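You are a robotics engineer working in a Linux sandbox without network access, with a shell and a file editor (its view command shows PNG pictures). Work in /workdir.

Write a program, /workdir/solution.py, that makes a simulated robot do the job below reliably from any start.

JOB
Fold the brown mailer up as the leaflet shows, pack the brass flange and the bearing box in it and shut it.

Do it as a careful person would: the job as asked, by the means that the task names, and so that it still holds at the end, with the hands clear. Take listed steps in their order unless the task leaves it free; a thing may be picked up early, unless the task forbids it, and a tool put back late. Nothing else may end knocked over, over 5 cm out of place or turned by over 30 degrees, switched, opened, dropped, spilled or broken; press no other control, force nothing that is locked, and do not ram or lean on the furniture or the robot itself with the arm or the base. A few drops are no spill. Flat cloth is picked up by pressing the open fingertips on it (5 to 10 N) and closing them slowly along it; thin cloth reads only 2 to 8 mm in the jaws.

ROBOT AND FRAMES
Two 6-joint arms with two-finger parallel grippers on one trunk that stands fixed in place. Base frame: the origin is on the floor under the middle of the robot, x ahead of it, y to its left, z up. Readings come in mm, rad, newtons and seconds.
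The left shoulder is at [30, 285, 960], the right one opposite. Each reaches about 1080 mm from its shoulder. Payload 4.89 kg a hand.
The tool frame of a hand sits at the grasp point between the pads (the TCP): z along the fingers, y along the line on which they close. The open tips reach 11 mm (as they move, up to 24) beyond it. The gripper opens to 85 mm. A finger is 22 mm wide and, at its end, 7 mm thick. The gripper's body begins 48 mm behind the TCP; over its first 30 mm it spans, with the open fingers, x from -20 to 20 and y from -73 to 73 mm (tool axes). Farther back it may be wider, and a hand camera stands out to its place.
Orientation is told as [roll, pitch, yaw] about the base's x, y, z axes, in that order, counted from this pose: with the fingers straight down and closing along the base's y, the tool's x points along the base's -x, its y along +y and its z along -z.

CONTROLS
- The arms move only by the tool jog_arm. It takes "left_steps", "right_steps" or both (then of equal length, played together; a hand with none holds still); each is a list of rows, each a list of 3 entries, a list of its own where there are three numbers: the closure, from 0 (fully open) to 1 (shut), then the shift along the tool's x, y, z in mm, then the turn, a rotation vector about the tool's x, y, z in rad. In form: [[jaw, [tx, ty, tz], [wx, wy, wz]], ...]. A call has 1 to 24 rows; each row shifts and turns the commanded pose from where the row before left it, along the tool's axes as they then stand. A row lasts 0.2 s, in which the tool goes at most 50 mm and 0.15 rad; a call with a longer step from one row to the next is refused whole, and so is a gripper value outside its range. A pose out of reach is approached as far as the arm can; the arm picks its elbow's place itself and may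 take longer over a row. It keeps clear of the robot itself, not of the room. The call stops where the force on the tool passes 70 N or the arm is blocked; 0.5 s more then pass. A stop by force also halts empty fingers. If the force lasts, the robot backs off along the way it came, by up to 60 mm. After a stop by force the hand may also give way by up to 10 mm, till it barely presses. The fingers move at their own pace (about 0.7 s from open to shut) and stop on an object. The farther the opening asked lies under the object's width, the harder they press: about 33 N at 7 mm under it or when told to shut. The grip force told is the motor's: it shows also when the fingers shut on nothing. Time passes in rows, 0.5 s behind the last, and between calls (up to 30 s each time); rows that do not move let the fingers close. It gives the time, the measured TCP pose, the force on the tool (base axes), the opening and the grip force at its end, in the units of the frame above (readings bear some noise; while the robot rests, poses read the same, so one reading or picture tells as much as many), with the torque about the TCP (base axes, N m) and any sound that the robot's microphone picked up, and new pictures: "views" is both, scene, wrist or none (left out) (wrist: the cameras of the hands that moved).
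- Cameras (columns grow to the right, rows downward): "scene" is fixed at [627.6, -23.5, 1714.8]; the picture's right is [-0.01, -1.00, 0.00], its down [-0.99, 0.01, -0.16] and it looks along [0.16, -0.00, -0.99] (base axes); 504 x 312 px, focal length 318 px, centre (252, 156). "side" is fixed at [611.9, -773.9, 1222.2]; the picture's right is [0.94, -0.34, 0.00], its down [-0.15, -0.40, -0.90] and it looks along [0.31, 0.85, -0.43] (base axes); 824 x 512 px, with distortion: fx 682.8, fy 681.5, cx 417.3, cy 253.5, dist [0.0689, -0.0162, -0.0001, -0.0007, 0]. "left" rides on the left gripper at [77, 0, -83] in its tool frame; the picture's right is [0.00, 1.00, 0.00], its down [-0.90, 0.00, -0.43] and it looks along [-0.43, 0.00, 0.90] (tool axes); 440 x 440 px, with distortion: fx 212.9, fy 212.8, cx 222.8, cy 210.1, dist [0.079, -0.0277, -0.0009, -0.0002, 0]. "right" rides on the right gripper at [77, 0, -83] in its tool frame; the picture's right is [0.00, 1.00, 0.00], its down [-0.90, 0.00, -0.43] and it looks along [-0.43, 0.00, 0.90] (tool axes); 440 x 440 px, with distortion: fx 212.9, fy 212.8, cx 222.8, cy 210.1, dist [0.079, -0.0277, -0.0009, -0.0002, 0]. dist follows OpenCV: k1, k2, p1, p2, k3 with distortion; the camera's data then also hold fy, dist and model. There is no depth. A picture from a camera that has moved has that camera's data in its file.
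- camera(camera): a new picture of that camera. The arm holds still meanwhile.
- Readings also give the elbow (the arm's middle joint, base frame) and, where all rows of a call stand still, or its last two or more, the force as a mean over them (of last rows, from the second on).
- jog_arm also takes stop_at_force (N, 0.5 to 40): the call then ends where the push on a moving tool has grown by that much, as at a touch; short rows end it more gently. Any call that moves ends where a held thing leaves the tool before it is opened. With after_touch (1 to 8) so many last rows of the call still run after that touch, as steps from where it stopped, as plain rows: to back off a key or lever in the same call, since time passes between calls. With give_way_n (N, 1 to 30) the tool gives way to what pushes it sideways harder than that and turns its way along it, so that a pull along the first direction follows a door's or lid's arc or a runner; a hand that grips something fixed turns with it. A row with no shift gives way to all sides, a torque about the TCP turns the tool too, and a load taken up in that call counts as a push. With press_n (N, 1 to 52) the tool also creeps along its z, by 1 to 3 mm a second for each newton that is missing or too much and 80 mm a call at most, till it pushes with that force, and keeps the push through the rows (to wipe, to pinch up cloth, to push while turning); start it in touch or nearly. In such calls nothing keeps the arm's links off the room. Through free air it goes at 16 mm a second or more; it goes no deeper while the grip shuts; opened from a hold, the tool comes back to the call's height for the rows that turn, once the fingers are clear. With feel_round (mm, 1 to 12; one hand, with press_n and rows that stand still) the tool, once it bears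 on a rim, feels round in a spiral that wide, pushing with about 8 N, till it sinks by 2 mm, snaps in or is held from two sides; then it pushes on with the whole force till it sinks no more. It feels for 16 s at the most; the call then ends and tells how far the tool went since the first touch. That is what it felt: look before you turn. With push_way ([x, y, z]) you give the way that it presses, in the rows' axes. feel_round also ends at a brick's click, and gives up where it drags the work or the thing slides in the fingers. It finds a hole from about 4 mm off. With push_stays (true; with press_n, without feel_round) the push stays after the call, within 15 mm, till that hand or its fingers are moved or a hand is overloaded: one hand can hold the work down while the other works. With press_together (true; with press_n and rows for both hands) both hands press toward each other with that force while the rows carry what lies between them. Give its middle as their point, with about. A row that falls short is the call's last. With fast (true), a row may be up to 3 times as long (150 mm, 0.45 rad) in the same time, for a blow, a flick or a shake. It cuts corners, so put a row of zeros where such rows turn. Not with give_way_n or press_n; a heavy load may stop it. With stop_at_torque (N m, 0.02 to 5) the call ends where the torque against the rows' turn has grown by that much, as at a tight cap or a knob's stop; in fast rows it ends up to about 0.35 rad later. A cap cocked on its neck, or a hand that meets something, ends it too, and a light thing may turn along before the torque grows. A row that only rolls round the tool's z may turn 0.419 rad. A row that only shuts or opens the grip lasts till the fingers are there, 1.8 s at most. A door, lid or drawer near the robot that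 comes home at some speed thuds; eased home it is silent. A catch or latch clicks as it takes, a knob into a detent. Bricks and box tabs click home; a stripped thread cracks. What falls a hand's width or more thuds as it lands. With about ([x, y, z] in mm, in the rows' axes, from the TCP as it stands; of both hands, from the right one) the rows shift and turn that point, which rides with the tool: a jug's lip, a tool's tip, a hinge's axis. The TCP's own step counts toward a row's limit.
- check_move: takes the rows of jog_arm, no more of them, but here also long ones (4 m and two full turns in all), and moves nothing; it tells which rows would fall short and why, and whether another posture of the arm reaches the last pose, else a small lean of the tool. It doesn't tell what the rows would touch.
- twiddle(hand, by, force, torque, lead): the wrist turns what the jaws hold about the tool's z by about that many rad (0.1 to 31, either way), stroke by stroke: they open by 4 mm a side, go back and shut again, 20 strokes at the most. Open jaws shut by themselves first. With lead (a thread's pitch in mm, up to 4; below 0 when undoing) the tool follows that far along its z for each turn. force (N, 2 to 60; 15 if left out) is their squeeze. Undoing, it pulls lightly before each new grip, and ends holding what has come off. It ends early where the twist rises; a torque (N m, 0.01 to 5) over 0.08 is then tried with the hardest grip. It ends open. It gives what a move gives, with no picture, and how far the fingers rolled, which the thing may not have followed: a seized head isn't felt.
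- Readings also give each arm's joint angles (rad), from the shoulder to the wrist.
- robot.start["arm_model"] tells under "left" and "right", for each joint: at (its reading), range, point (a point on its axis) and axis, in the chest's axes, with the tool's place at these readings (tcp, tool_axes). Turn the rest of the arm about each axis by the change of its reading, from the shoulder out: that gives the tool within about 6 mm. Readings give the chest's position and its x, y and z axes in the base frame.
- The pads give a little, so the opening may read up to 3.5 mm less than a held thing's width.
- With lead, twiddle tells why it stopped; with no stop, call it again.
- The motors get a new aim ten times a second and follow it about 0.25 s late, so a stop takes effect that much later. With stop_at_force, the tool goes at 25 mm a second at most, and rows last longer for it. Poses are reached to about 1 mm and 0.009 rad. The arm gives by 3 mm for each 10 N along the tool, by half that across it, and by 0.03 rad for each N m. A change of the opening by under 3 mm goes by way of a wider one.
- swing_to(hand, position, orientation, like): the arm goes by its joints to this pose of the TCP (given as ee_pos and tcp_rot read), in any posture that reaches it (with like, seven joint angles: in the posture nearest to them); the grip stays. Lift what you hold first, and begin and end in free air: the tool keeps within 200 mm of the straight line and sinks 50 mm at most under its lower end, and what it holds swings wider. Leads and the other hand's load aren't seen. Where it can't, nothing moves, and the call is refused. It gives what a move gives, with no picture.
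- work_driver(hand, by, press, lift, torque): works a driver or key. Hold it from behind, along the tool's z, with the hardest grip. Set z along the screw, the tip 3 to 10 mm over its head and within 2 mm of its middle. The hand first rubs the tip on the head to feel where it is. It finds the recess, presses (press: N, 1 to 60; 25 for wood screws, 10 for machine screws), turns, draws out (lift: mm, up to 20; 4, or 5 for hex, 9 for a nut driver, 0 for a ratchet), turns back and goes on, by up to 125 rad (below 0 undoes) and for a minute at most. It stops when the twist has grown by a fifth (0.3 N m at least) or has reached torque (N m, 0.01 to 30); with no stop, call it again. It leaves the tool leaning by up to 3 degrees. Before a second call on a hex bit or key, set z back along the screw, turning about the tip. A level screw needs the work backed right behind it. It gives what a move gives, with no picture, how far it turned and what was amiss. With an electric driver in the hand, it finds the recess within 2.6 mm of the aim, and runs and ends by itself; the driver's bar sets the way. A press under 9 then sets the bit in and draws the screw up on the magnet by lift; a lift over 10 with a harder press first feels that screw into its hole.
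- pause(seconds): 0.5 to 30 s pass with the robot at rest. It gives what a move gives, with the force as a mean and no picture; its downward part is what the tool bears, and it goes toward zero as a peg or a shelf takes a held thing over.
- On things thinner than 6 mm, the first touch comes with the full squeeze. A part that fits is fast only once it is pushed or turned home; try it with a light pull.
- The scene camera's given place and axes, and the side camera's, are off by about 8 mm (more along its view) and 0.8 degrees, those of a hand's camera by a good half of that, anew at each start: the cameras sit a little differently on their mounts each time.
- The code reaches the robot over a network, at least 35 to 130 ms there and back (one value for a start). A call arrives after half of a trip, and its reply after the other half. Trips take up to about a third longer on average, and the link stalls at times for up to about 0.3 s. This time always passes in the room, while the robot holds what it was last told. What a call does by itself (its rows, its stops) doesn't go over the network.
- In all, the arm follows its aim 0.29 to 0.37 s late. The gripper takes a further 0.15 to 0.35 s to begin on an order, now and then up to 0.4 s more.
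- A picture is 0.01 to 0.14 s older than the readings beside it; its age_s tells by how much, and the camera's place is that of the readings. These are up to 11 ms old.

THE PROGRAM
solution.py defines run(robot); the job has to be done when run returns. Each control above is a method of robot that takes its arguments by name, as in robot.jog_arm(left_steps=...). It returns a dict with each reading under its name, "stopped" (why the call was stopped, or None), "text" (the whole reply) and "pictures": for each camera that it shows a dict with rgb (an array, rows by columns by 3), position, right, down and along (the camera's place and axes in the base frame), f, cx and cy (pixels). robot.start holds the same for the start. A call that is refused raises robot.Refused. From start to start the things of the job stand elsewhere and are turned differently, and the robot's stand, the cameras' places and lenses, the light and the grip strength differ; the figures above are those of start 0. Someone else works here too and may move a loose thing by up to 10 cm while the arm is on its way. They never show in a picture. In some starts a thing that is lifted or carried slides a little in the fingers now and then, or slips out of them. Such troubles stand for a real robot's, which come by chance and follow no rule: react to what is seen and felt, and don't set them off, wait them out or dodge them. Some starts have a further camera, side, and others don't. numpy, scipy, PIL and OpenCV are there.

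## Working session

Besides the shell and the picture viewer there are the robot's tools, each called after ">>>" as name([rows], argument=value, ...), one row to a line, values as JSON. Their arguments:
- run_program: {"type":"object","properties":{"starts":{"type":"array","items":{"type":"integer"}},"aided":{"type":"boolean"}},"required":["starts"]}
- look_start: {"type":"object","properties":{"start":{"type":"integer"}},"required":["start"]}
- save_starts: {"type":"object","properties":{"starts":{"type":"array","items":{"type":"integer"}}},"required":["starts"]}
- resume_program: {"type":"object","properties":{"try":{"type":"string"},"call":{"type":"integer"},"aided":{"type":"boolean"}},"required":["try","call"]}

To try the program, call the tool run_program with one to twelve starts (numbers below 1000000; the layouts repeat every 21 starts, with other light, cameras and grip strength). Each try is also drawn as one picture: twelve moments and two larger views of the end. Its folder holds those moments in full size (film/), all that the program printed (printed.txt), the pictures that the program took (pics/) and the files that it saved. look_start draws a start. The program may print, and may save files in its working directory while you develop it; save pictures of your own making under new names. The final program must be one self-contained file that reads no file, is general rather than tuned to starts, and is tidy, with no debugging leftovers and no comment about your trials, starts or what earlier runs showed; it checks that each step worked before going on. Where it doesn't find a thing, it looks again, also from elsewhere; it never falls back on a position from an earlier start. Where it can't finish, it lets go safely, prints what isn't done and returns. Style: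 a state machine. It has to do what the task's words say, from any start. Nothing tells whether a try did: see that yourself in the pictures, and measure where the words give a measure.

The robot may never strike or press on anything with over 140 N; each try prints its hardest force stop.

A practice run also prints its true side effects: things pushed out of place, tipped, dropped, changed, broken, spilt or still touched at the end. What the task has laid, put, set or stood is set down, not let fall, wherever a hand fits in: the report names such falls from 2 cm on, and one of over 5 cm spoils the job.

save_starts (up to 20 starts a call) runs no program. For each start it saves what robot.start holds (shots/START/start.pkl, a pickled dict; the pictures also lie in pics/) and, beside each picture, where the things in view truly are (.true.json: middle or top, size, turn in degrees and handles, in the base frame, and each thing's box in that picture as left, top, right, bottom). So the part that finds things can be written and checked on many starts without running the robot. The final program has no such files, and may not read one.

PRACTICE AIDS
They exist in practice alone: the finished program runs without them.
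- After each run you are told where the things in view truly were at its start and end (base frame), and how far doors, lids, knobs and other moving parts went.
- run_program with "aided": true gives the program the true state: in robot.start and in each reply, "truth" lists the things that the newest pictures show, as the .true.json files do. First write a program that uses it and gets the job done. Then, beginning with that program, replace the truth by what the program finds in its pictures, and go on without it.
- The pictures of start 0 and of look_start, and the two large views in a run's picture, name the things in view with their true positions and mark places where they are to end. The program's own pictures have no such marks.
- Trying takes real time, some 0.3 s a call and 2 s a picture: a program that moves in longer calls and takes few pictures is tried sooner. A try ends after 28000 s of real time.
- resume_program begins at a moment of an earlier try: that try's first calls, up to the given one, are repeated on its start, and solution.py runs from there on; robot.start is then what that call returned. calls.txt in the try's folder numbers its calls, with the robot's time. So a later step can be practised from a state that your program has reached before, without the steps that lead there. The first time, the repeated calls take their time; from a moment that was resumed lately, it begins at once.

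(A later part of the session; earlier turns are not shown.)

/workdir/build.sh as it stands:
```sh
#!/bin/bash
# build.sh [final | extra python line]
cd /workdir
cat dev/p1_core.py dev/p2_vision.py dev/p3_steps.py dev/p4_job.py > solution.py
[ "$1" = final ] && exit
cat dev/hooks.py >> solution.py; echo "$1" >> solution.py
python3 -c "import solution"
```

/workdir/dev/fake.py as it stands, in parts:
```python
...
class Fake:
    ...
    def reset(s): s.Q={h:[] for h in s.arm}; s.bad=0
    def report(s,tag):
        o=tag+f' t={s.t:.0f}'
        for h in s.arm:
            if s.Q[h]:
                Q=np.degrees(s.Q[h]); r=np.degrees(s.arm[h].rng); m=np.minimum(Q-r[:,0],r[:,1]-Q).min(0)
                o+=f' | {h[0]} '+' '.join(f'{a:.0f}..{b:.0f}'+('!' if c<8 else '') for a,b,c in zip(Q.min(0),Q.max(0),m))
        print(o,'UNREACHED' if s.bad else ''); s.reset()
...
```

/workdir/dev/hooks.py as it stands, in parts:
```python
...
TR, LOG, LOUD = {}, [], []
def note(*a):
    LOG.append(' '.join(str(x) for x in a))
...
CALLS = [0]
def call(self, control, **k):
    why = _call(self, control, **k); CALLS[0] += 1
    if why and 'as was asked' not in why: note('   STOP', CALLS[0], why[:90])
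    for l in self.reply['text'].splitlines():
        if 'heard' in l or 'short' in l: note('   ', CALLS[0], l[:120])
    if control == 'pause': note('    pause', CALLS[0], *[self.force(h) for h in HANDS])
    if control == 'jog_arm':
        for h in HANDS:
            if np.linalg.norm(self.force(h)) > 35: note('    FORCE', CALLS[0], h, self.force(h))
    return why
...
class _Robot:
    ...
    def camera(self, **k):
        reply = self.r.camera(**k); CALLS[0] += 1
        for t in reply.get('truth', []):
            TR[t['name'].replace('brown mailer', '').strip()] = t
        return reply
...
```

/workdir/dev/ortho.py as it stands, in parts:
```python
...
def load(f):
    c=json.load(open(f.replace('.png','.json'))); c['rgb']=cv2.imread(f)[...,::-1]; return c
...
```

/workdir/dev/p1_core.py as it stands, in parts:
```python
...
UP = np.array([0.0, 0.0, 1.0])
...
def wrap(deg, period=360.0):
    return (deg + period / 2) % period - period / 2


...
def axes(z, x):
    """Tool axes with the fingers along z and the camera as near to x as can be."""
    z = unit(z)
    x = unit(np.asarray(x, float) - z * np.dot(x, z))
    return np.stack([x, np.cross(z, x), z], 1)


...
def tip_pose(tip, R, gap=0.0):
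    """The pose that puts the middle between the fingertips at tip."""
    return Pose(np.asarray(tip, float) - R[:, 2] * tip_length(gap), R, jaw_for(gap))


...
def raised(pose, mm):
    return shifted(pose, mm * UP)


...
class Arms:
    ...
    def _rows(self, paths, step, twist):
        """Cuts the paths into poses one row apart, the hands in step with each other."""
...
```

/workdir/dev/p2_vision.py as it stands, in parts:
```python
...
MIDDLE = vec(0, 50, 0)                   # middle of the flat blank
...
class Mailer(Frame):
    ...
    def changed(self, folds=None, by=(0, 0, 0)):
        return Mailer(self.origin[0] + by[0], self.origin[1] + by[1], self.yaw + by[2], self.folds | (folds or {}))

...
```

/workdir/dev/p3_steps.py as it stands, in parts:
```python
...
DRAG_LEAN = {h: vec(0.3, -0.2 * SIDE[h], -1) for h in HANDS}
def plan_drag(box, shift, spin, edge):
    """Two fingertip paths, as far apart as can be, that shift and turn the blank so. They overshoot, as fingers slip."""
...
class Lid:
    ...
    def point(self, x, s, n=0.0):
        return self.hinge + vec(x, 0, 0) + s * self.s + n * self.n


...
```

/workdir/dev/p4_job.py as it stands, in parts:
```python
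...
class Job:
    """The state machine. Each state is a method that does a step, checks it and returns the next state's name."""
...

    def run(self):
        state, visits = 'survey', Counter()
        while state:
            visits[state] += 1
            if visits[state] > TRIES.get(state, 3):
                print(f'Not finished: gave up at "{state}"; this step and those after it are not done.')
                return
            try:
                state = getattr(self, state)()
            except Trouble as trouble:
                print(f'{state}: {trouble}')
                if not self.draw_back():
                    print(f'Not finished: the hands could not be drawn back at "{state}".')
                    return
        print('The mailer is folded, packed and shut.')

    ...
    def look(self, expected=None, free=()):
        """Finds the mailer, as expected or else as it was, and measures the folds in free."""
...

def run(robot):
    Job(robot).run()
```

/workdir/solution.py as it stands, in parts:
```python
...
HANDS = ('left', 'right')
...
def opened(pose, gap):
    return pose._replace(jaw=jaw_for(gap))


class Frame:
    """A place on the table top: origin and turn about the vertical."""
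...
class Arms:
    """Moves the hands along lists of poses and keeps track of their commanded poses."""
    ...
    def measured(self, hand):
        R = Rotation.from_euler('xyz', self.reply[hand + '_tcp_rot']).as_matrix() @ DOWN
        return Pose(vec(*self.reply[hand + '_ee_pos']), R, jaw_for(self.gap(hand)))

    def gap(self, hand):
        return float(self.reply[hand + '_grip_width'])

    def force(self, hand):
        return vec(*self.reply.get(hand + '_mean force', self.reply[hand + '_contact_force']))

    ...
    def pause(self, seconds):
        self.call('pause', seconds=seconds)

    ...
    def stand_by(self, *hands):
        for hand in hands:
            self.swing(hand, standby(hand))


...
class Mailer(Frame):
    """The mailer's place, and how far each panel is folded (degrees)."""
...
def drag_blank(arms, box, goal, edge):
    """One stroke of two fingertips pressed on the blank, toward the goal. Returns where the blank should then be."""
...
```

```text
truly, at the start (base frame, mm): brown mailer middle [794.0, 44.0, 741.0], turned -180.0 degrees; brass flange middle [700.0, -276.0, 748.0], turned 26.0 degrees; brown mailer inside top [794.0, 40.0, 743.0], turned -180.0 degrees; bearing box middle [904.0, 351.0, 749.0], turned -171.0 degrees; brown mailer right lid wing middle [696.0, -122.0, 741.0], turned to 0.0 degrees (shut 90.0, open 0.0); brown mailer right front ear middle [685.0, 126.0, 741.0], turned to -0.0 degrees (shut 90.0, open 0.0); brown mailer right back ear middle [686.0, -39.0, 741.0], turned to 0.0 degrees (shut 90.0, open 0.0); brown mailer tuck flap middle [794.0, -200.0, 741.0], turned to -0.0 degrees (shut 90.0, open 0.0); brown mailer front wall middle [794.0, 127.0, 741.0], turned to 0.0 degrees (shut 90.0, open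 0.0); brown mailer lid middle [794.0, -122.0, 741.0], turned to -0.0 degrees (shut 90.0, open 0.0); brown mailer back wall middle [794.0, -40.0, 741.0], turned to -0.0 degrees (shut 90.0, open 0.0); brown mailer right inner wall middle [611.0, 44.0, 741.0], turned to -0.0 degrees (shut 90.0, open 0.0); brown mailer right wall top middle [643.0, 44.0, 741.0], turned to -0.0 degrees (shut 90.0, open 0.0); brown mailer right outer wall middle [676.0, 44.0, 741.0], turned to -0.0 degrees (shut 90.0, open 0.0); brown mailer left front ear middle [903.0, 126.0, 741.0], turned to -0.0 degrees (shut 90.0, open 0.0); brown mailer left lid wing middle [893.0, -122.0, 741.0], turned to 0.0 degrees (shut 90.0, open 0.0)
truly, at the end (base frame, mm): brown mailer middle [686.0, -28.0, 741.0], turned -89.0 degrees; brass flange middle [686.0, -54.0, 751.0], turned 23.0 degrees; brown mailer inside top [690.0, -28.0, 743.0], turned -89.0 degrees; bearing box middle [685.0, 12.0, 752.0], turned -178.0 degrees; brown mailer right wall top middle [687.0, -113.0, 801.0], turned to 90.0 degrees (shut 90.0, open 0.0); brown mailer right front ear middle [656.0, -114.0, 770.0], turned to 89.5 degrees (shut 90.0, open 0.0); brown mailer right outer wall middle [687.0, -117.0, 771.0], turned to 89.5 degrees (shut 90.0, open 0.0); brown mailer right inner wall middle [687.0, -110.0, 772.0], turned to 89.3 degrees (shut 90.0, open 0.0); brown mailer right lid wing middle [688.0, -104.0, 777.0], turned to 92.8 degrees (shut 90.0, open 0.0); brown mailer right back ear middle [717.0, -113.0, 769.0], turned to 89.5 degrees (shut 90.0, open 0.0); brown mailer left wall top middle [684.0, 57.0, 800.0], turned to 92.1 degrees (shut 90.0, open 0.0); brown mailer left front ear middle [653.0, 56.0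, 770.0], turned to 89.5 degrees (shut 90.0, open 0.0); brown mailer left outer wall middle [684.0, 60.0, 771.0], turned to 89.5 degrees (shut 90.0, open 0.0); brown mailer front wall middle [631.0, -29.0, 771.0], turned to 88.4 degrees (shut 90.0, open 0.0); brown mailer left inner wall middle [684.0, 53.0, 771.0], turned to 87.2 degrees (shut 90.0, open 0.0); brown mailer tuck flap middle [634.0, -29.0, 770.0], turned to 88.3 degrees (shut 90.0, open 0.0)
truly, parts that move: brown mailer right lid wing turns from 90 (shut) to 0 (open) degrees: 0 at the start, -0.2 to 165.2 on the way, 92.8 at the end; brown mailer right front ear turns from 90 (shut) to 0 (open) degrees: -0 at the start, -32.8 to 149.3 on the way, 89.5 at the end; brown mailer right back ear turns from 90 (shut) to 0 (open) degrees: 0 at the start, -27.8 to 146.4 on the way, 89.5 at the end; brown mailer tuck flap turns from 90 (shut) to 0 (open) degrees: -0 at the start, -0 to 106.2 on the way, 88.3 at the end; brown mailer front wall turns from 90 (shut) to 0 (open) degrees: 0 at the start, 0 to 148.1 on the way, 88.4 at the end; brown mailer lid turns from 90 (shut) to 0 (open) degrees: -0 at the start, -0.9 to 91.2 on the way, 91.2 at the end; brown mailer back wall turns from 90 (shut) to 0 (open) degrees: -0 at the start, -0 to 148.3 on the way, 91.3 at the end; brown mailer right inner wall turns from 90 (shut) to 0 (open) degrees: -0 at the start, -0.1 to 108.8 on the way, 89.3 at the end
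The mailer is folded, packed and shut.

start 15: the program ran to its end; ended at 756 s after 411 calls; force stops 0; side effects: none; picture: runs/041_start15/film.png
truly, at the start (base frame, mm): brown mailer middle [822.0, -24.0, 741.0], turned 34.0 degrees; brass flange middle [965.0, -266.0, 748.0], turned -52.0 degrees; brown mailer inside top [820.0, -21.0, 743.0], turned 34.0 degrees; bearing box middle [941.0, 232.0, 749.0], turned 75.0 degrees; brown mailer left inner wall middle [669.0, -125.0, 741.0], turned to -0.0 degrees (shut 90.0, open 0.0); brown mailer left wall top middle [696.0, -108.0, 741.0], turned to -0.0 degrees (shut 90.0, open 0.0); brown mailer left front ear middle [777.0, -153.0, 741.0], turned to -0.0 degrees (shut 90.0, open 0.0); brown mailer left outer wall middle [724.0, -89.0, 741.0], turned to -0.0 degrees (shut 90.0, open 0.0); brown mailer left back ear middle [686.0, -16.0, 741.0], turned to 0.0 degrees (shut 90.0, open 0.0); brown mailer front wall middle [868.0, -93.0, 741.0], turned to 0.0 degrees (shut 90.0, open 0.0); brown mailer left lid wing middle [648.0, 60.0, 741.0], turned to 0.0 degrees (shut 90.0, open 0.0); brown mailer back wall middle [776.0, 46.0, 741.0], turned to -0.0 degrees (shut 90.0, open 0.0)
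truly, at the end (base frame, mm): brown mailer middle [728.0, -30.0, 741.0], turned -90.0 degrees; brass flange middle [727.0, -57.0, 751.0], turned -61.0 degrees; brown mailer inside top [732.0, -30.0, 743.0], turned -90.0 degrees; bearing box middle [731.0, 10.0, 752.0], turned 91.0 degrees; brown mailer right front ear middle [698.0, -116.0, 770.0], turned to 89.5 degrees (shut 90.0, open 0.0); brown mailer right wall top middle [729.0, -116.0, 801.0], turned to 88.9 degrees (shut 90.0, open 0.0); brown mailer right outer wall middle [729.0, -119.0, 771.0], turned to 89.5 degrees (shut 90.0, open 0.0); brown mailer right inner wall middle [729.0, -112.0, 772.0], turned to 90.4 degrees (shut 90.0, open 0.0); brown mailer right lid wing middle [730.0, -105.0, 777.0], turned to 95.6 degrees (shut 90.0, open 0.0); brown mailer right back ear middle [759.0, -115.0, 769.0], turned to 89.5 degrees (shut 90.0, open 0.0); brown mailer left front ear middle [697.0, 54.0, 770.0], turned to 89.5 degrees (shut 90.0, open 0.0); brown mailer left wall top middle [728.0, 55.0, 801.0], turned to 88.7 degrees (shut 90.0, open 0.0); brown mailer front wall middle [674.0, -31.0, 771.0], turned to 88.8 degrees (shut 90.0, open 0.0); brown mailer tuck flap middle [677.0, -31.0, 770.0], turned to 88.3 degrees (shut 90.0, open 0.0); brown mailer left outer wall middle [728.0, 58.0, 771.0], turned to 89.5 degrees (shut 90.0, open 0.0); brown mailer left inner wall middle [728.0, 51.0, 772.0], turned to 90.6 degrees (shut 90.0, open 0.0)
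truly, parts that move: brown mailer left inner wall turns from 90 (shut) to 0 (open) degrees: -0 at the start, -0 to 109 on the way, 90.6 at the end; brown mailer left wall top turns from 90 (shut) to 0 (open) degrees: -0 at the start, -0.1 to 97.4 on the way, 88.7 at the end; brown mailer left front ear turns from 90 (shut) to 0 (open) degrees: -0 at the start, -28.9 to 142 on the way, 89.5 at the end; brown mailer left outer wall turns from 90 (shut) to 0 (open) degrees: -0 at the start, -1.9 to 90.4 on the way, 89.5 at the end; brown mailer left back ear turns from 90 (shut) to 0 (open) degrees: 0 at the start, -27.1 to 139.4 on the way, 89.5 at the end; brown mailer front wall turns from 90 (shut) to 0 (open) degrees: 0 at the start, -0.1 to 147.2 on the way, 88.8 at the end; brown mailer left lid wing turns from 90 (shut) to 0 (open) degrees: 0 at the start, 0 to 172 on the way, 95.3 at the end; brown mailer back wall turns from 90 (shut) to 0 (open) degrees: -0 at the start, -0 to 147.7 on the way, 91.3 at the end
pack: the bearing box is not in the jaws
The mailer is folded, packed and shut.
```

```bash
cd /workdir; cp solution.py dev/sol_041.py; for s in 0 2 3; do echo == $s; grep -v '^    pause' runs/041_start$s/log.txt | grep -B5 -A5 -E 'TROUBLE|FORCE' | sed 's/ | .*//' | cut -c1-130; done
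```

```text
== 0
  item brass f right [ 863.3 -242.2] err=[0.3 1.8] 17
clear_table c40
  item brass f scene [ 844.4 -345.4] err=[ 2.4 -1.4] 6
  item bearing scene [905.9 184.9] err=[0.9 2.9] 1
  item bearing left [907. 182.] err=[2. 0.] 1
  TROUBLE 54 the bearing box is not in the jaws
clear_table c62
  item brass f scene [ 844.7 -345.5] err=[ 2.7 -1.5] -6
  item bearing scene [969.3 115.8] err=[1.3 2.8] 0
  item bearing left [970.1 113.4] err=[2.1 0.4] 0
clear_table c83
  item brass f scene [ 844.3 -345.2] err=[ 2.3 -1.2] 17
  item bearing scene [943.1 298.8] err=[0.1 2.8] 1
drag c89
  look c93 t=132 [100.8 -38.1] -103.5 q=0.97 err=[-1.2  0.9] 0.5 
   STOP 96 stopped in row 9 (left hand): the force on the tool passed its limit at 70 N (the readings
  TROUBLE 96 stopped in row 9 (left hand): the force on the tool passed its limit at 70 N (the readings are from after the stop); 
drag c102
  look c106 t=153 [ 79.3 -11. ] -130.2 q=0.95 err=[-0.7  1. ] -0.2 
  look c114 t=166 [93.7 21.4] -179.8 q=0.95 err=[-1.3  0.4] 0.2 
drag c114
  look c122 t=177 [18.9 30.4] -179.1 q=0.94 err=[-2.1  0.4] -0.1 
== 2
  edge 629.0 err [-1.2 -0.4] [ 2.2  1.6 -5.1 -0.2  0.2  0.4] [ 2.4  6.   1.  -0.3 -0.2 -0.3] [ -1.8   1.1 -10.4  -0.2   0.2   0. ]
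clear_table c22
  item brass f scene [ 757.5 -159. ] err=[ 0.5 -3. ] 13
  item brass f right [ 757.5 -155. ] err=[0.5 1. ] 13
   STOP 35 stopped in row 4 (right hand): the held thing left the tool; the commanded pose is now the
  TROUBLE 35 stopped in row 4 (right hand): the held thing left the tool; the commanded pose is now the measured one
clear_table c42
  item brass f scene [ 771.5 -190.5] err=[ 1.5 -2.5] 14
  item brass f right [ 771.5 -186.5] err=[1.5 1.5] -31
clear_table c60
  item brass f scene [ 800.  -259.5] err=[ 2.  -3.5] -31
--
move_in c315
pack c315
  item bearing left None 
  item bearing scene [814.2 467.8] err=[1.2 2.8] 0
  item bearing left [814.9 465.3] err=[1.9 0.3] 1
  TROUBLE 328 the bearing box is not in the jaws
pack c335
  look c340 t=614 [ 57.4 -30.2] -90.1 q=0.94 err=[-0.6 -0.2] -0.1 
  item bearing left None 
  item bearing scene [705. 242.] err=[0. 2.] 0
  item bearing left [705.5 240.5] err=[0.5 0.5] 0
== 3
  item brass f scene [ 913.3 -290.4] err=[ 2.3 -0.4] -43
  item bearing scene [772.  447.5] err=[-0.   4.5] -1
drag c46
  look c50 t=68 [189.9  24.3] -136.7 q=0.97 err=[-0.1  1.3] 0.3 
   STOP 53 stopped in row 8 (left hand): the force on the tool passed its limit at 70 N (the readings
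  TROUBLE 53 stopped in row 8 (left hand): the force on the tool passed its limit at 70 N (the readings are from after the stop); 
drag c59
  look c63 t=90 [172.1  28.4] -150.2 q=0.96 err=[0.1 1.4] -0.2 
  look c71 t=103 [140.   10.5] -162.2 q=0.97 err=[-0.   1.5] -0.2 
drag c71
  look c79 t=114 [125.1  21.4] -170.2 q=0.97 err=[0.1 1.4] -0.2 
--
pack c288
  item bearing left None 
  item bearing scene [771.9 447.6] err=[-0.1  4.6] -1
  item bearing left [773.9 444.1] err=[1.9 1.1] 0
   STOP 301 stopped in row 14 (left hand): the held thing left the tool; the commanded pose is now the
  TROUBLE 301 stopped in row 14 (left hand): the held thing left the tool; the commanded pose is now the measured one
pack c308
  look c313 t=560 [ 58.5 -30.1] -89.9 q=0.85 err=[-0.5  0.9] 0.1 
  item bearing left None 
  item bearing scene [730.5 376. ] err=[0.5 4. ] -1
  item bearing left [732.  373.5] err=[2.  1.5] -1
--
  look c375 t=656 [ 59.2 -29.3] -90.2 q=0.86 err=[0.2 1.7] -0.2 wall+=85/84 lid=-2/-0
pack c375
  item bearing left [643.7   9.2] err=[ 3.7 -1.8] 0
  item brass f left [637.7 -57.3] err=[1.7 1.7] -24
wings c375
  TROUBLE 381 a wing is not in the jaws
wings c388
  look c393 t=687 [ 59.3 -16.3] -89.4 q=0.94 err=[0.3 1.7] -0.4 wall+=86/84 lid=-0/3 wing+=21/23 wing-=-4/-1
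  look c416 t=732 [ 57.3 -16.6] -89.5 q=0.92 err=[-0.7  1.4] -0.5 wall+=87/84 lid=-1/3 wing+=94/92 wing-=92/91
lid c416
   STOP 436 stopped in row 2 (right hand): the held thing left the tool; the commanded pose is now the
```

```bash
cd /workdir && for s in 5 6 15 1 4 9 10; do echo == $s; grep -v '^    pause' runs/041_start$s/log.txt | grep -B4 -A4 -E 'TROUBLE|FORCE' | sed 's/ | .*//' | cut -c1-130; done
```

```text
== 5
    214 heard: click, click
  look c229 t=436 [15.   1.6] -90.0 q=0.97 err=[-0.   0.6] 0.0 wall+=86/86 outer+=89/90
sides c229
   STOP 244 stopped in row 3 (right hand): the force on the tool passed its limit at 70 N (the reading
  TROUBLE 244 stopped in row 3 (right hand): the force on the tool passed its limit at 70 N (the readings are from after the stop)
sides c251
  look c256 t=484 [16.3  1.3] -90.1 q=0.72 err=[0.3 0.3] -0.1 
    274 heard: click, click
  look c289 t=543 [16.8  1.7] -90.0 q=0.96 err=[-0.2  0.7] -0.0 wall+=86/86 outer-=89/90
== 6
clear_table c40
  item brass f scene [ 891.  -182.5] err=[ 2.  -2.5] -29
  item bearing scene [879.1 478.4] err=[0.1 1.4] -0
  item bearing left [880.9 476.9] err=[ 1.9 -0.1] 0
  TROUBLE 56 the bearing box is not in the jaws
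clear_table c64
  item brass f scene [ 891.5 -182.5] err=[ 2.5 -2.5] -29
  item bearing scene [802.5 508. ] err=[0.5 2. ] -0
  item bearing left [804.5 506.3] err=[2.5 0.3] 0
--
  item brass f left None 
  item brass f scene [ 891. -183.] err=[ 2. -3.] -29
  item brass f right [ 890.  -180.5] err=[ 1.  -0.5] 16
   STOP 376 stopped in row 12 (right hand): the held thing left the tool; the commanded pose is now th
  TROUBLE 376 stopped in row 12 (right hand): the held thing left the tool; the commanded pose is now the measured one
pack c383
  look c388 t=694 [ 58.4 -29.3] -89.9 q=0.96 err=[ 0.4 -0.3] 0.1 
  item bearing left [640.9   9.2] err=[ 2.9 -1.8] -1
  item brass f left None 
  item brass f scene [ 730.5 -247. ] err=[ 1.5 -3. ] -16
  item brass f right [ 730.5 -244. ] err=[1.5 0. ] 29
  TROUBLE 401 the brass flange is not in the jaws
   STOP 402 stopped in row 1 (right hand): the held thing left the tool; the commanded pose is now the
pack c409
  look c414 t=730 [ 58.1 -29.2] -89.8 q=0.95 err=[ 0.1 -0.2] 0.2 
  item bearing left [641.1   8.8] err=[ 3.1 -2.2] -1
== 15
pack c268
  item bearing left None 
  item bearing scene [938.3 348.9] err=[0.3 3.9] -0
  item bearing left [940.3 348. ] err=[2.3 3. ] 0
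  TROUBLE 279 the bearing box is not in the jaws
pack c286
  look c291 t=536 [ 57.6 -30. ] -89.6 q=0.93 err=[0.6 1. ] 0.4 
  item bearing left None 
  item bearing scene [865.1 371.7] err=[0.1 3.7] 1
== 1
== 4
== 9
== 10
```

```bash
cd /workdir && ls runs/041_start0 runs/041_start0/film | head -40 | tr '\n' ' '; echo; sed -n '93,98p' runs/041_start0/calls.txt | cut -c1-200; sed -n '50,55p' runs/041_start3/calls.txt | cut -c1-200;  sed -n '236,246p' runs/041_start5/calls.txt | cut -c1-200; ls runs/041_start0/pics | wc -l
```

```text
runs/041_start0: calls.txt film film.png log.txt pics printed.txt solution.py state_0.pkl state_102.pkl state_114.pkl state_122.pkl state_130.pkl state_132.pkl state_161.pkl state_182.pkl state_195.pkl state_218.pkl state_22.pkl state_241.pkl state_284.pkl state_317.pkl state_330.pkl state_355.pkl state_367.pkl state_392.pkl state_40.pkl state_416.pkl state_62.pkl state_83.pkl state_89.pkl  runs/041_start0/film: 00_0s.png 01_35s.png 02_70s.png 03_97s.png 04_128s.png 05_200s.png 06_281s.png 
93 132.3 s camera
94 135.6 s jog_arm
95 137.0 s jog_arm
96 139.3 s jog_arm
97 141.3 s jog_arm
98 143.1 s jog_arm
50 68.4 s camera
51 71.5 s jog_arm
52 72.8 s jog_arm
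53 74.9 s jog_arm
54 77.6 s jog_arm
55 79.3 s jog_arm
236 448.7 s jog_arm
237 449.9 s jog_arm
238 452.8 s jog_arm
239 454.7 s jog_arm
240 459.4 s jog_arm
241 460.8 s jog_arm
242 462.1 s jog_arm
243 463.4 s jog_arm
244 464.5 s jog_arm
245 466.7 s jog_arm
246 468.6 s jog_arm
126
```

```bash
cd /workdir && python3 - <<'E'
p='dev/hooks.py'; s=open(p).read()
s=s.replace("""    if control == 'jog_arm':
""","""    LOUD.append(f"{CALLS[0]} {control[:5]} " + ' | '.join(f"{h[0]} p={self.measured(h).p} g={self.gap(h):.1f} F={self.force(h)}" for h in HANDS if h + '_steps' in k or k.get('hand') == h or np.linalg.norm(self.force(h)) > 3) + (' ' + why[:60] if why else ''))
    if control == 'jog_arm':
""")
s=s[:s.index("def run(robot):")]+'''RESUME = None
def run(robot):
    robot = _Robot(robot)
    try:
        if RESUME:
            st = pickle.loads(RESUME[1]); CALLS[0] = RESUME[0] + 1
            robot.start = robot.pause(seconds=0.5)
            job = Job(robot)
            job.box, job.edge, job.done, job.work = Mailer(*st['box']), st['edge'], st['done'], Frame(*st['work'])
            job.eyes.errors.update(st['errors'])
            for h in HANDS: job.arms.aim[h] = opened(job.arms.aim[h], 0 if job.arms.gap(h) < 1.5 else job.arms.gap(h))
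            if 'trial' in globals(): trial(job)
            else: job.run(st['state'])
        else: Job(robot).run()
    except Exception:
        note(traceback.format_exc()); print(traceback.format_exc()[-600:])
    open('log.txt', 'w').write('\\n'.join(LOG) + '\\n')
    open('loud.txt', 'w').write('\\n'.join(LOUD) + '\\n')
'''
open(p,'w').write(s)
p='dev/p4_job.py'; s=open(p).read()
s=s.replace("""    def run(self):
        state, visits = 'survey', Counter()""","""    def run(self, state='survey'):
        visits = Counter()""")
open(p,'w').write(s)
E
cat > resume.sh <<'E'
#!/bin/bash
# resume.sh TRY CALL [extra line] [file with trial(job)]
cd /workdir
./build.sh "$3"
python3 -c "print('RESUME =', ($2, open('runs/$1/state_$2.pkl','rb').read()))" >> solution.py
[ -n "$4" ] && cat "$4" >> solution.py
python3 -c "import solution"
E
chmod +x resume.sh; ./build.sh ""; python3 - <<'E'
import sys; sys.path[:0]=['/workdir','/workdir/dev']
import numpy as np, pickle, solution as S, fake
for tr,c,b in (('041_start0',89,(100.8,-38.1,-103.5)),('041_start3',46,(189.9,24.3,-136.7))):
    st=pickle.load(open(f'/workdir/runs/{tr}/state_{c}.pkl','rb')); e=st['edge']
    f=fake.Fake(); a=S.Arms(f); a.stand_by(*S.HANDS); f.reset(); f.log=[]
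    S.drag_blank(a,S.Mailer(e+b[0],b[1],b[2]),S.Frame(*st['work']),e); f.report(f'{tr} edge {e}')
    for r in f.log:
        if r['left'][0][2]<765: print('  ',r['left'][0],r['right'][0])
E
```

```text
041_start0 edge 628.0 t=13 | l -4..9 3..57 69..117 121..160 81..89 -4..12 | r -4..7 6..70 42..114 121..159 80..89 -4..10 
   [729.8 148.2 759.9] [ 958.6 -130.9  759.9]
   [742.4 153.8 759.9] [ 946.4 -142.8  759.9]
   [754.9 159.4 759.9] [ 934.2 -154.8  759.9]
   [767.6 162.1 759.9] [ 919.6 -165.2  759.9]
   [780.3 164.7 759.9] [ 904.9 -175.6  759.9]
   [792.7 164.4 759.9] [ 888.1 -184.2  759.9]
   [805.1 164.1 759.9] [ 871.3 -192.7  759.9]
   [816.6 160.9 759.9] [ 852.7 -198.9  759.9]
   [828.2 157.7 759.9] [ 834.1 -205.2  759.9]
   [835.  153.8 759.9] [ 820.8 -207.7  759.9]
   [841.8 149.9 759.9] [ 807.5 -210.2  759.9]
   [848.7 146.  759.9] [ 794.1 -212.7  759.9]
   [854.3 140.6 759.9] [ 780.2 -213.4  759.9]
   [860.  135.1 759.9] [ 766.2 -214.1  759.9]
   [865.7 129.6 759.9] [ 752.2 -214.8  759.9]
041_start3 edge 579.0 t=14 | l -4..10 4..51 83..116 122..157 81..89 -4..13 | r -4..5 6..62 58..119 121..171 80..89 -4..8 
   [759.8 151.9 759.9] [ 919.3 -178.2  759.9]
   [762.3 153.8 759.9] [ 903.9 -183.5  759.9]
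   [764.8 155.7 759.9] [ 888.5 -188.8  759.9]
   [767.3 157.5 759.9] [ 873.1 -194.1  759.9]
   [770.  157.9 759.9] [ 857.  -197.9  759.9]
   [772.7 158.4 759.9] [ 840.9 -201.7  759.9]
   [775.4 158.8 759.9] [ 824.8 -205.4  759.9]
   [778.  157.8 759.9] [ 808.2 -207.5  759.9]
   [780.7 156.8 759.9] [ 791.6 -209.7  759.9]
   [783.3 155.7 759.9] [ 774.9 -211.8  759.9]
   [785.7 153.3 759.9] [ 758.1 -212.2  759.9]
   [788.1 150.9 759.9] [ 741.3 -212.6  759.9]
   [790.4 148.4 759.9] [ 724.5 -213.1  759.9]
   [792.3 144.7 759.9] [ 707.8 -211.8  759.9]
   [794.1 140.9 759.9] [ 691.1 -210.5  759.9]
   [796.  137.1 759.9] [ 674.3 -209.3  759.9]
   [797.2 132.  759.9] [ 657.9 -206.3  759.9]
   [798.3 127.  759.9] [ 641.5 -203.4  759.9]
   [799.5 122.  759.9] [ 625.1 -200.4  759.9]
```

```bash
cd /workdir && cat > dev/trial.py <<'E'
def trial(job):
    a = job.arms
    box = job.look()
    mv = Arms.move
    def move(self, paths, **k):
        if k.get('step') == 20 and len(paths) == 2:
            rows = self._rows(paths, 20, 0.14)
            for i in range(0, len(rows['left']), 2):
                mv(self, {h: rows[h][i:i + 2] for h in rows}, **k)
            return
        return mv(self, paths, **k)
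    Arms.move = move
    try: drag_blank(a, box, job.work, job.edge)
    finally:
        for c in ('scene', 'left'): a.robot.camera(camera=c)
E
./resume.sh 041_start3 46 "" dev/trial.py
```

```text
(no output)
```

>>> resume_program(try="041_start3", call=46, aided=true)

```text
start 3: the program ran to its end; ended at 83 s after 19 calls; force stops 0; side effects: none; picture: runs/042_start3/film.png
truly, at the start (base frame, mm): brown mailer middle [769.0, 23.0, 741.0], turned -137.0 degrees; brass flange middle [695.0, -189.0, 748.0], turned -120.0 degrees; brown mailer inside top [772.0, 20.0, 743.0], turned -137.0 degrees; bearing box middle [772.0, 443.0, 749.0], turned 63.0 degrees; brown mailer right inner wall middle [636.0, -103.0, 741.0], turned to 0.0 degrees (shut 90.0, open 0.0); brown mailer right wall top middle [660.0, -80.0, 741.0], turned to 0.0 degrees (shut 90.0, open 0.0); brown mailer right back ear middle [747.0, -111.0, 741.0], turned to 0.0 degrees (shut 90.0, open 0.0); brown mailer right outer wall middle [684.0, -58.0, 741.0], turned to -0.0 degrees (shut 90.0, open 0.0); brown mailer right lid wing middle [812.0, -165.0, 741.0], turned to 0.0 degrees (shut 90.0, open 0.0); brown mailer right front ear middle [634.0, 8.0, 741.0], turned to -0.0 degrees (shut 90.0, open 0.0); brown mailer back wall middle [827.0, -38.0, 741.0], turned to -0.0 degrees (shut 90.0, open 0.0); brown mailer lid middle [883.0, -97.0, 741.0], turned to -0.0 degrees (shut 90.0, open 0.0); brown mailer left front ear middle [792.0, 158.0, 741.0], turned to -0.0 degrees (shut 90.0, open 0.0); brown mailer tuck flap middle [937.0, -154.0, 741.0], turned to -0.0 degrees (shut 90.0, open 0.0); brown mailer front wall middle [712.0, 84.0, 741.0], turned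 to 0.0 degrees (shut 90.0, open 0.0)
truly, at the end (base frame, mm): brown mailer middle [734.0, 13.0, 742.0], turned -167.0 degrees; brass flange middle [911.0, -290.0, 748.0], turned -119.0 degrees; brown mailer inside top [735.0, 9.0, 743.0], turned -167.0 degrees; bearing box middle [772.0, 443.0, 749.0], turned 63.0 degrees; brown mailer left front ear middle [821.0, 117.0, 742.0], turned to 0.0 degrees (shut 90.0, open 0.0); brown mailer right lid wing middle [675.0, -171.0, 742.0], turned to -0.0 degrees (shut 90.0, open 0.0); brown mailer front wall middle [715.0, 94.0, 742.0], turned to 0.0 degrees (shut 90.0, open 0.0); brown mailer left outer wall middle [849.0, 39.0, 742.0], turned to 0.0 degrees (shut 90.0, open 0.0); brown mailer left wall top middle [881.0, 47.0, 742.0], turned to -0.0 degrees (shut 90.0, open 0.0); brown mailer right back ear middle [646.0, -92.0, 742.0], turned to 0.0 degrees (shut 90.0, open 0.0); brown mailer left inner wall middle [912.0, 54.0, 742.0], turned to -0.0 degrees (shut 90.0, open 0.0); brown mailer lid middle [771.0, -148.0, 742.0], turned to -0.0 degrees (shut 90.0, open 0.0); brown mailer tuck flap middle [788.0, -225.0, 742.0], turned to 0.1 degrees (shut 90.0, open 0.0); brown mailer left back ear middle [858.0, -43.0, 742.0], turned to 0.0 degrees (shut 90.0, open 0.0); brown mailer back wall middle [752.0, -69.0, 742.0], turned to 0.0 degrees (shut 90.0, open 0.0); brown mailer right wall top middle [587.0, -21.0, 742.0], turned to 0.0 degrees (shut 90.0, open 0.0)
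truly, parts that move: brown mailer right inner wall turns from 90 (shut) to 0 (open) degrees: 0 at the start, 0 to 0 on the way, 0 at the end; brown mailer right wall top turns from 90 (shut) to 0 (open) degrees: 0 at the start, 0 to 0 on the way, 0 at the end; brown mailer right back ear turns from 90 (shut) to 0 (open) degrees: 0 at the start, 0 to 0 on the way, 0 at the end; brown mailer right outer wall turns from 90 (shut) to 0 (open) degrees: -0 at the start, -0 to -0 on the way, -0 at the end; brown mailer right lid wing turns from 90 (shut) to 0 (open) degrees: 0 at the start, -0.1 to 0.1 on the way, -0 at the end; brown mailer right front ear turns from 90 (shut) to 0 (open) degrees: -0 at the start, -0 to 0.1 on the way, 0.1 at the end; brown mailer back wall turns from 90 (shut) to 0 (open) degrees: -0 at the start, -0 to 0.1 on the way, 0 at the end; brown mailer lid turns from 90 (shut) to 0 (open) degrees: -0 at the start, -0.1 to -0 on the way, -0 at the end
```

```bash
cd /workdir && cat runs/042_start3/loud.txt | cut -c1-170
```

```text
48 swing l p=[ 705.9  128.6 1023.1] g=0.1 F=[-0.2  0.9  0.5]
49 swing r p=[ 705.7 -153.1 1023.3] g=38.6 F=[-0.6 -0.6 -0.3]
52 jog_a l p=[759.5 152.  778.5] g=0.1 F=[-0.4  0.9  0.4] | r p=[ 919.5 -178.6  780. ] g=0.0 F=[-0.4  0.   0.3]
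53 jog_a l p=[759.4 152.1 768.3] g=0.1 F=[-2.6 -0.2 18. ] | r p=[ 919.2 -178.6  768. ] g=0.0 F=[-2.4  0.  14.2]
54 jog_a l p=[763.4 153.9 768.1] g=0.1 F=[-4.5 -2.9 17.8] | r p=[ 890.9 -188.3  768.3] g=0.0 F=[ 7.   1.4 13. ]
55 jog_a l p=[769.5 157.  768.1] g=0.1 F=[-4.2 -1.2 17.1] | r p=[ 859.8 -197.9  768.2] g=0.0 F=[ 6.1  1.3 12.3]
56 jog_a l p=[774.3 157.9 768.1] g=0.1 F=[-5.2 -2.3 17.8] | r p=[ 826.9 -204.8  768. ] g=0.0 F=[ 6.6  2.  13.5]
57 jog_a l p=[779.7 156.7 768.4] g=0.1 F=[-6.2 -0.2 18.8] | r p=[ 793.8 -209.8  768. ] g=0.0 F=[ 7.7  0.2 15.3]
58 jog_a l p=[784.5 154.8 768. ] g=0.1 F=[-7.1  4.5 15.4] | r p=[ 758.8 -212.8  766.2] g=0.0 F=[ 3.6 -0.3 10.9]
59 jog_a l p=[789.9 150.  767.9] g=0.1 F=[-3.7  3.5 15.3] | r p=[ 727.8 -213.3  766.3] g=0.0 F=[ 7.7  0.9 12.9]
60 jog_a l p=[794.2 143.5 768.1] g=0.1 F=[-1.9  7.1 15.8] | r p=[ 694.3 -212.1  766.1] g=0.0 F=[ 7.1 -0.9 12.1]
61 jog_a l p=[797.5 135.4 768. ] g=0.1 F=[-1.5  6.5 14.4] | r p=[ 661.8 -208.   766.1] g=0.0 F=[ 8.2 -2.  14.1]
62 jog_a l p=[800.  124.2 767.7] g=0.1 F=[-1.1  6.2 14.4] | r p=[ 628.8 -201.7  766.1] g=0.0 F=[ 7.1 -1.6 11.9]
63 jog_a l p=[798.9 122.  841.9] g=0.1 F=[ 0.6 -0.2  0. ] | r p=[ 624.6 -201.1  843. ] g=0.0 F=[ 0.6  0.  -1.4]
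```

```bash
cd /workdir && cat > dev/trial.py <<'E'
def trial(job):
    a = job.arms
    for c in ('scene', 'left', 'right'): a.robot.camera(camera=c)
    a.pause(0.5)
E
./build.sh ""; python3 -c "print('RESUME =', (53, open('runs/041_start3/state_46.pkl','rb').read()))" >> solution.py; cat dev/trial.py >> solution.py
```

```text
(no output)
```

>>> resume_program(try="041_start3", call=53)

```text
start 3: the program ran to its end; ended at 77 s after 5 calls; force stops 1, the hardest at 70 N; side effects: sp mailer front is still touched; sp mailer flap is still touched; picture: runs/043_start3/film.png
truly, at the start (base frame, mm): brown mailer middle [769.0, 23.0, 741.0], turned -137.0 degrees; brass flange middle [695.0, -189.0, 748.0], turned -120.0 degrees; brown mailer inside top [772.0, 20.0, 743.0], turned -137.0 degrees; bearing box middle [772.0, 443.0, 749.0], turned 63.0 degrees; brown mailer right inner wall middle [636.0, -103.0, 741.0], turned to 0.0 degrees (shut 90.0, open 0.0); brown mailer right wall top middle [660.0, -80.0, 741.0], turned to 0.0 degrees (shut 90.0, open 0.0); brown mailer right back ear middle [747.0, -111.0, 741.0], turned to 0.0 degrees (shut 90.0, open 0.0); brown mailer right outer wall middle [684.0, -58.0, 741.0], turned to -0.0 degrees (shut 90.0, open 0.0); brown mailer right lid wing middle [812.0, -165.0, 741.0], turned to 0.0 degrees (shut 90.0, open 0.0); brown mailer right front ear middle [634.0, 8.0, 741.0], turned to -0.0 degrees (shut 90.0, open 0.0); brown mailer back wall middle [827.0, -38.0, 741.0], turned to -0.0 degrees (shut 90.0, open 0.0); brown mailer lid middle [883.0, -97.0, 741.0], turned to -0.0 degrees (shut 90.0, open 0.0); brown mailer left front ear middle [792.0, 158.0, 741.0],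 turned to -0.0 degrees (shut 90.0, open 0.0); brown mailer tuck flap middle [937.0, -154.0, 741.0], turned to -0.0 degrees (shut 90.0, open 0.0); brown mailer front wall middle [712.0, 84.0, 741.0], turned to 0.0 degrees (shut 90.0, open 0.0)
truly, at the end (base frame, mm): brown mailer middle [751.0, 27.0, 742.0], turned -150.0 degrees; brass flange middle [911.0, -290.0, 748.0], turned -119.0 degrees; brown mailer inside top [753.0, 24.0, 743.0], turned -150.0 degrees; bearing box middle [772.0, 443.0, 749.0], turned 63.0 degrees; brown mailer left front ear middle [804.0, 153.0, 742.0], turned to 0.9 degrees (shut 90.0, open 0.0); brown mailer tuck flap middle [872.0, -184.0, 741.0], turned to 0.0 degrees (shut 90.0, open 0.0); brown mailer right lid wing middle [748.0, -166.0, 742.0], turned to 0.1 degrees (shut 90.0, open 0.0); brown mailer front wall middle [709.0, 99.0, 741.0], turned to -0.0 degrees (shut 90.0, open 0.0); brown mailer lid middle [833.0, -116.0, 741.0], turned to -0.0 degrees (shut 90.0, open 0.0); brown mailer left outer wall middle [853.0, 86.0, 742.0], turned to 0.0 degrees (shut 90.0, open 0.0); brown mailer left wall top middle [882.0, 102.0, 742.0], turned to -0.0 degrees (shut 90.0, open 0.0); brown mailer left inner wall middle [910.0, 118.0, 742.0], turned to -0.0 degrees (shut 90.0, open 0.0); brown mailer back wall middle [793.0, -45.0, 742.0], turned to 0.0 degrees (shut 90.0, open 0.0); brown mailer right back ear middle [698.0, -98.0, 742.0], turned to 0.1 degrees (shut 90.0, open 0.0); brown mailer left lid wing middle [919.0, -68.0, 742.0], turned to 0.5 degrees (shut 90.0, open 0.0); brown mailer left back ear middle [886.0, 10.0, 742.0], turned to 0.2 degrees (shut 90.0, open 0.0)
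truly, parts that move: brown mailer right inner wall turns from 90 (shut) to 0 (open) degrees: 0 at the start, 0 to 0 on the way, 0 at the end; brown mailer right wall top turns from 90 (shut) to 0 (open) degrees: 0 at the start, 0 to 0 on the way, 0 at the end; brown mailer right back ear turns from 90 (shut) to 0 (open) degrees: 0 at the start, 0 to 0.1 on the way, 0.1 at the end; brown mailer right outer wall turns from 90 (shut) to 0 (open) degrees: -0 at the start, -0 to -0 on the way, -0 at the end; brown mailer right lid wing turns from 90 (shut) to 0 (open) degrees: 0 at the start, 0 to 0.1 on the way, 0.1 at the end; brown mailer right front ear turns from 90 (shut) to 0 (open) degrees: -0 at the start, -0 to -0 on the way, -0 at the end; brown mailer back wall turns from 90 (shut) to 0 (open) degrees: -0 at the start, -0 to -0 on the way, 0 at the end; brown mailer lid turns from 90 (shut) to 0 (open) degrees: -0 at the start, -0 to -0 on the way, -0 at the end
```

```bash
cd /workdir && cat > dev/trial.py <<'E'
def trial(job):
    a = job.arms
    box = job.look()
    def stroke(box, spin, depth, **opt):
        span, path = plan_drag(box, np.zeros(3), spin, job.edge)
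        def both(points, **options):
            return a.move({h: [tip_pose(path[h][k] + height * UP, axes(DRAG_LEAN[h], (-1, 0, 0))) for k, height in points] for h in HANDS}, **options)
        both([(0, 80), (0, 16)]); both([(0, depth)], step=7)
        f = [a.force(h)[2] for h in HANDS]
        try: r = both([(k, depth) for k in range(1, 7)], **opt)
        except Trouble as t: r = str(t)[:30]
        g = [a.force(h) for h in HANDS]
        a.move({h: [raised(a.aim[h], 20), raised(a.aim[h], 80)] for h in HANDS})
        new = job.look(box.changed(by=(0, 0, spin)))
        note('RES', depth, opt, f'span {span:.0f} N', np.array(f), 'spin', spin, f'got {wrap(new.yaw - box.yaw):.1f}', new.point(*MIDDLE)[:2] - box.point(*MIDDLE)[:2], r, *g)
        return new
    job.look(drag_blank(a, box, Frame(*box.origin[:2], box.yaw), job.edge + 0)) if 0 else None
    s = -30
    for depth, opt in ((-3, dict(step=20, stop_at_force=30)), (-3, dict(step=20, stop_at_force=30)), (1, dict(step=20)), (1, dict(step=20)), (1, dict(step=45)), (1, dict(step=45)),
                       (2.5, dict(step=20)), (2.5, dict(step=20)), (1, dict(step=20, stop_at_force=30)), (1, dict(step=20, stop_at_force=30)), (-3, dict(step=20)), (-3, dict(step=20))):
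        box = stroke(box, s, depth, **opt); s = -s
E
./resume.sh 041_start3 46 "" dev/trial.py
```

```text
(no output)
```

>>> resume_program(try="041_start3", call=46, aided=true)

```text
start 3: the program ran to its end; ended at 216 s after 101 calls; force stops 0; side effects: none; picture: runs/044_start3/film.png
truly, at the start (base frame, mm): brown mailer middle [769.0, 23.0, 741.0], turned -137.0 degrees; brass flange middle [695.0, -189.0, 748.0], turned -120.0 degrees; brown mailer inside top [772.0, 20.0, 743.0], turned -137.0 degrees; bearing box middle [772.0, 443.0, 749.0], turned 63.0 degrees; brown mailer right inner wall middle [636.0, -103.0, 741.0], turned to 0.0 degrees (shut 90.0, open 0.0); brown mailer right wall top middle [660.0, -80.0, 741.0], turned to 0.0 degrees (shut 90.0, open 0.0); brown mailer right back ear middle [747.0, -111.0, 741.0], turned to 0.0 degrees (shut 90.0, open 0.0); brown mailer right outer wall middle [684.0, -58.0, 741.0], turned to -0.0 degrees (shut 90.0, open 0.0); brown mailer right lid wing middle [812.0, -165.0, 741.0], turned to 0.0 degrees (shut 90.0, open 0.0); brown mailer right front ear middle [634.0, 8.0, 741.0], turned to -0.0 degrees (shut 90.0, open 0.0); brown mailer back wall middle [827.0, -38.0, 741.0], turned to -0.0 degrees (shut 90.0, open 0.0); brown mailer lid middle [883.0, -97.0, 741.0], turned to -0.0 degrees (shut 90.0, open 0.0); brown mailer left front ear middle [792.0, 158.0, 741.0], turned to -0.0 degrees (shut 90.0, open 0.0); brown mailer tuck flap middle [937.0, -154.0, 741.0], turned to -0.0 degrees (shut 90.0, open 0.0); brown mailer front wall middle [712.0, 84.0, 741.0], turned to 0.0 degrees (shut 90.0, open 0.0)
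truly, at the end (base frame, mm): brown mailer middle [806.0, 30.0, 742.0], turned -115.0 degrees; brass flange middle [911.0, -290.0, 748.0], turned -119.0 degrees; brown mailer inside top [809.0, 28.0, 743.0], turned -115.0 degrees; bearing box middle [772.0, 443.0, 749.0], turned 63.0 degrees; brown mailer left front ear middle [776.0, 163.0, 742.0], turned to 0.2 degrees (shut 90.0, open 0.0); brown mailer right wall top middle [743.0, -107.0, 742.0], turned to -0.0 degrees (shut 90.0, open 0.0); brown mailer right inner wall middle [729.0, -137.0, 742.0], turned to 0.1 degrees (shut 90.0, open 0.0); brown mailer right outer wall middle [756.0, -78.0, 742.0], turned to 0.1 degrees (shut 90.0, open 0.0); brown mailer right back ear middle [835.0, -103.0, 742.0], turned to 0.3 degrees (shut 90.0, open 0.0); brown mailer left outer wall middle [855.0, 137.0, 742.0], turned to 0.0 degrees (shut 90.0, open 0.0); brown mailer front wall middle [730.0, 64.0, 742.0], turned to 0.3 degrees (shut 90.0, open 0.0); brown mailer left wall top middle [868.0, 167.0, 742.0], turned to -0.6 degrees (shut 90.0, open 0.0); brown mailer right front ear middle [686.0, -35.0, 742.0], turned to 0.3 degrees (shut 90.0, open 0.0); brown mailer left inner wall middle [882.0, 196.0, 742.0], turned to 0.6 degrees (shut 90.0, open 0.0); brown mailer right lid wing middle [915.0, -129.0, 742.0], turned to 0.0 degrees (shut 90.0, open 0.0); brown mailer back wall middle [882.0, -5.0, 742.0], turned to -0.2 degrees (shut 90.0, open 0.0)
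truly, parts that move: brown mailer right inner wall turns from 90 (shut) to 0 (open) degrees: 0 at the start, 0 to 0.2 on the way, 0.1 at the end; brown mailer right wall top turns from 90 (shut) to 0 (open) degrees: 0 at the start, -0.2 to 0 on the way, -0 at the end; brown mailer right back ear turns from 90 (shut) to 0 (open) degrees: 0 at the start, 0 to 0.3 on the way, 0.3 at the end; brown mailer right outer wall turns from 90 (shut) to 0 (open) degrees: -0 at the start, -0.1 to 0.1 on the way, 0.1 at the end; brown mailer right lid wing turns from 90 (shut) to 0 (open) degrees: 0 at the start, -0.2 to 0.2 on the way, 0 at the end; brown mailer right front ear turns from 90 (shut) to 0 (open) degrees: -0 at the start, -0 to 0.3 on the way, 0.3 at the end; brown mailer back wall turns from 90 (shut) to 0 (open) degrees: -0 at the start, -0.2 to 0.1 on the way, -0.2 at the end; brown mailer lid turns from 90 (shut) to 0 (open) degrees: -0 at the start, -0.1 to 0.2 on the way, 0.2 at the end
```

```bash
cd /workdir && grep RES runs/044_start3/log.txt | cut -c1-190
```

```text
RES -3 {'step': 20, 'stop_at_force': 30} span 358 N [17.4 11.8] spin -30 got -5.2 [-1.3 -2.8] True [0.8 0.3 3. ] [-1.9 -1.3  3.3]
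RES -3 {'step': 20, 'stop_at_force': 30} span 358 N [14.3 12.8] spin 30 got 34.5 [2.5 9.1] False [ 4.2  4.1 17.2] [-3.  -6.  14.3]
RES 1 {'step': 20} span 382 N [6.3 8.9] spin -30 got -23.5 [ 8.2 -1.7] False [-4.   1.6  9.7] [ 1.6 -2.8  8.6]
RES 1 {'step': 20} span 382 N [9.1 9.2] spin 30 got 20.5 [16.6  3.2] False [1.3 0.6 3.3] [-4.8  1.4 10.8]
RES 1 {'step': 45} span 363 N [8.2 8.9] spin -30 got -24.3 [-1.9  4.9] False [-2.8  1.7  8.9] [ 2.6 -4.2  8.5]
RES 1 {'step': 45} span 382 N [7.8 7.9] spin 30 got 18.3 [15.9 -1.6] False [1.2 0.6 3.5] [-1.1  1.4  7.2]
RES 2.5 {'step': 20} span 352 N [3.8 4.9] spin -30 got -26.5 [-4.9 -9.2] False [-2.2  3.3  7.1] [ 2.2 -0.5  5.8]
RES 2.5 {'step': 20} span 352 N [3.4 4.6] spin 30 got 26.5 [ 5.6 12.1] False [-1.1  0.5  1.3] [-3.  -2.3  7.1]
RES 1 {'step': 20, 'stop_at_force': 30} span 352 N [7.  7.4] spin -30 got -28.6 [-5.1 -7.3] False [-2.9  3.1  9.2] [ 3.8 -0.5  7.7]
RES 1 {'step': 20, 'stop_at_force': 30} span 352 N [5.3 8.9] spin 30 got 30.3 [ 8.4 12.4] False [3.8 0.2 8.1] [-3.7 -1.7  8.5]
RES -3 {'step': 20} span 352 N [14.1 12.3] spin -30 got -28.5 [-6.5 -8. ] False [-5.7  3.1 12.8] [ 5.7  0.9 13.5]
RES -3 {'step': 20} span 352 N [14.  15.5] spin 30 got 28.5 [ 9.2 10.4] False [ 1.5  0.1 11.9] [-7.  -4.3 15.1]
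```

```bash
cd /workdir && ls runs/041_start5/pics | grep png | tr '\n' ' ' | cut -c1-900; echo; grep -n -A3 'TROUBLE 244' runs/041_start5/log.txt | cut -c1-250; cat dev/mont.py | head -20
```

```text
000_left.png 000_right.png 000_scene.png 000_side.png 007_scene.png 011_left.png 012_right.png 016_left.png 017_right.png 020_left.png 021_right.png 025_left.png 026_right.png 030_scene.png 034_right.png 053_scene.png 056_scene.png 059_left.png 060_right.png 069_left.png 070_right.png 079_left.png 080_right.png 089_left.png 090_right.png 127_left.png 128_right.png 152_left.png 153_right.png 167_left.png 168_right.png 193_left.png 194_right.png 219_left.png 220_right.png 266_left.png 267_right.png 295_left.png 296_right.png 330_left.png 331_right.png 344_left.png 345_right.png 349_scene.png 353_left.png 370_left.png 371_right.png 382_left.png 383_right.png 387_scene.png 391_right.png 407_left.png 408_right.png 433_left.png 434_right.png 471_left.png 472_right.png 

41:  TROUBLE 244 stopped in row 3 (right hand): the force on the tool passed its limit at 70 N (the readings are from after the stop); the commanded pose is now the measured one
42-sides c251
43-  look c256 t=484 [16.3  1.3] -90.1 q=0.72 err=[0.3 0.3] -0.1  | outer-=51 top-=56 inner-=39 ear-+=89 ear++=89
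44-    274 heard: click, click
import sys, cv2, numpy as np
def montage(files, out, cols=4, scale=1.0, labels=None):
    ims=[]
    for i,f in enumerate(files):
        im=cv2.imread(f) if isinstance(f,str) else f
        if scale!=1: im=cv2.resize(im,None,fx=scale,fy=scale,interpolation=cv2.INTER_AREA if scale<1 else cv2.INTER_CUBIC)
        im=im.copy()
        lab=labels[i] if labels else (f.split('/')[-1] if isinstance(f,str) else str(i))
        cv2.putText(im,str(lab),(4,16),0,0.5,(0,255,255),1)
        ims.append(im)
    H=max(i.shape[0] for i in ims);W=max(i.shape[1] for i in ims)
    rows=(len(ims)+cols-1)//cols
    o=np.zeros((rows*H,cols*W,3),np.uint8)
    for k,im in enumerate(ims):
        r,c=divmod(k,cols);o[r*H:r*H+im.shape[0],c*W:c*W+im.shape[1]]=im
    cv2.imwrite(out,o)
if __name__=='__main__':
    montage(sys.argv[4:],sys.argv[1],int(sys.argv[2]),float(sys.argv[3]))
```

```bash
cd /workdir && P=runs/041_start5/pics; Q=runs/041_start3/pics; ls $Q | grep png | tail -12 | tr '\n' ' '; python3 dev/mont.py view/a.png 4 0.7 $P/266_left.png $P/267_right.png $(ls $Q/*.png | tail -8 | head -6)
```

```text
394_left.png 395_right.png 399_scene.png 403_right.png 419_left.png 420_right.png 438_left.png 439_right.png 463_left.png 464_right.png 500_left.png 501_right.png 
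```

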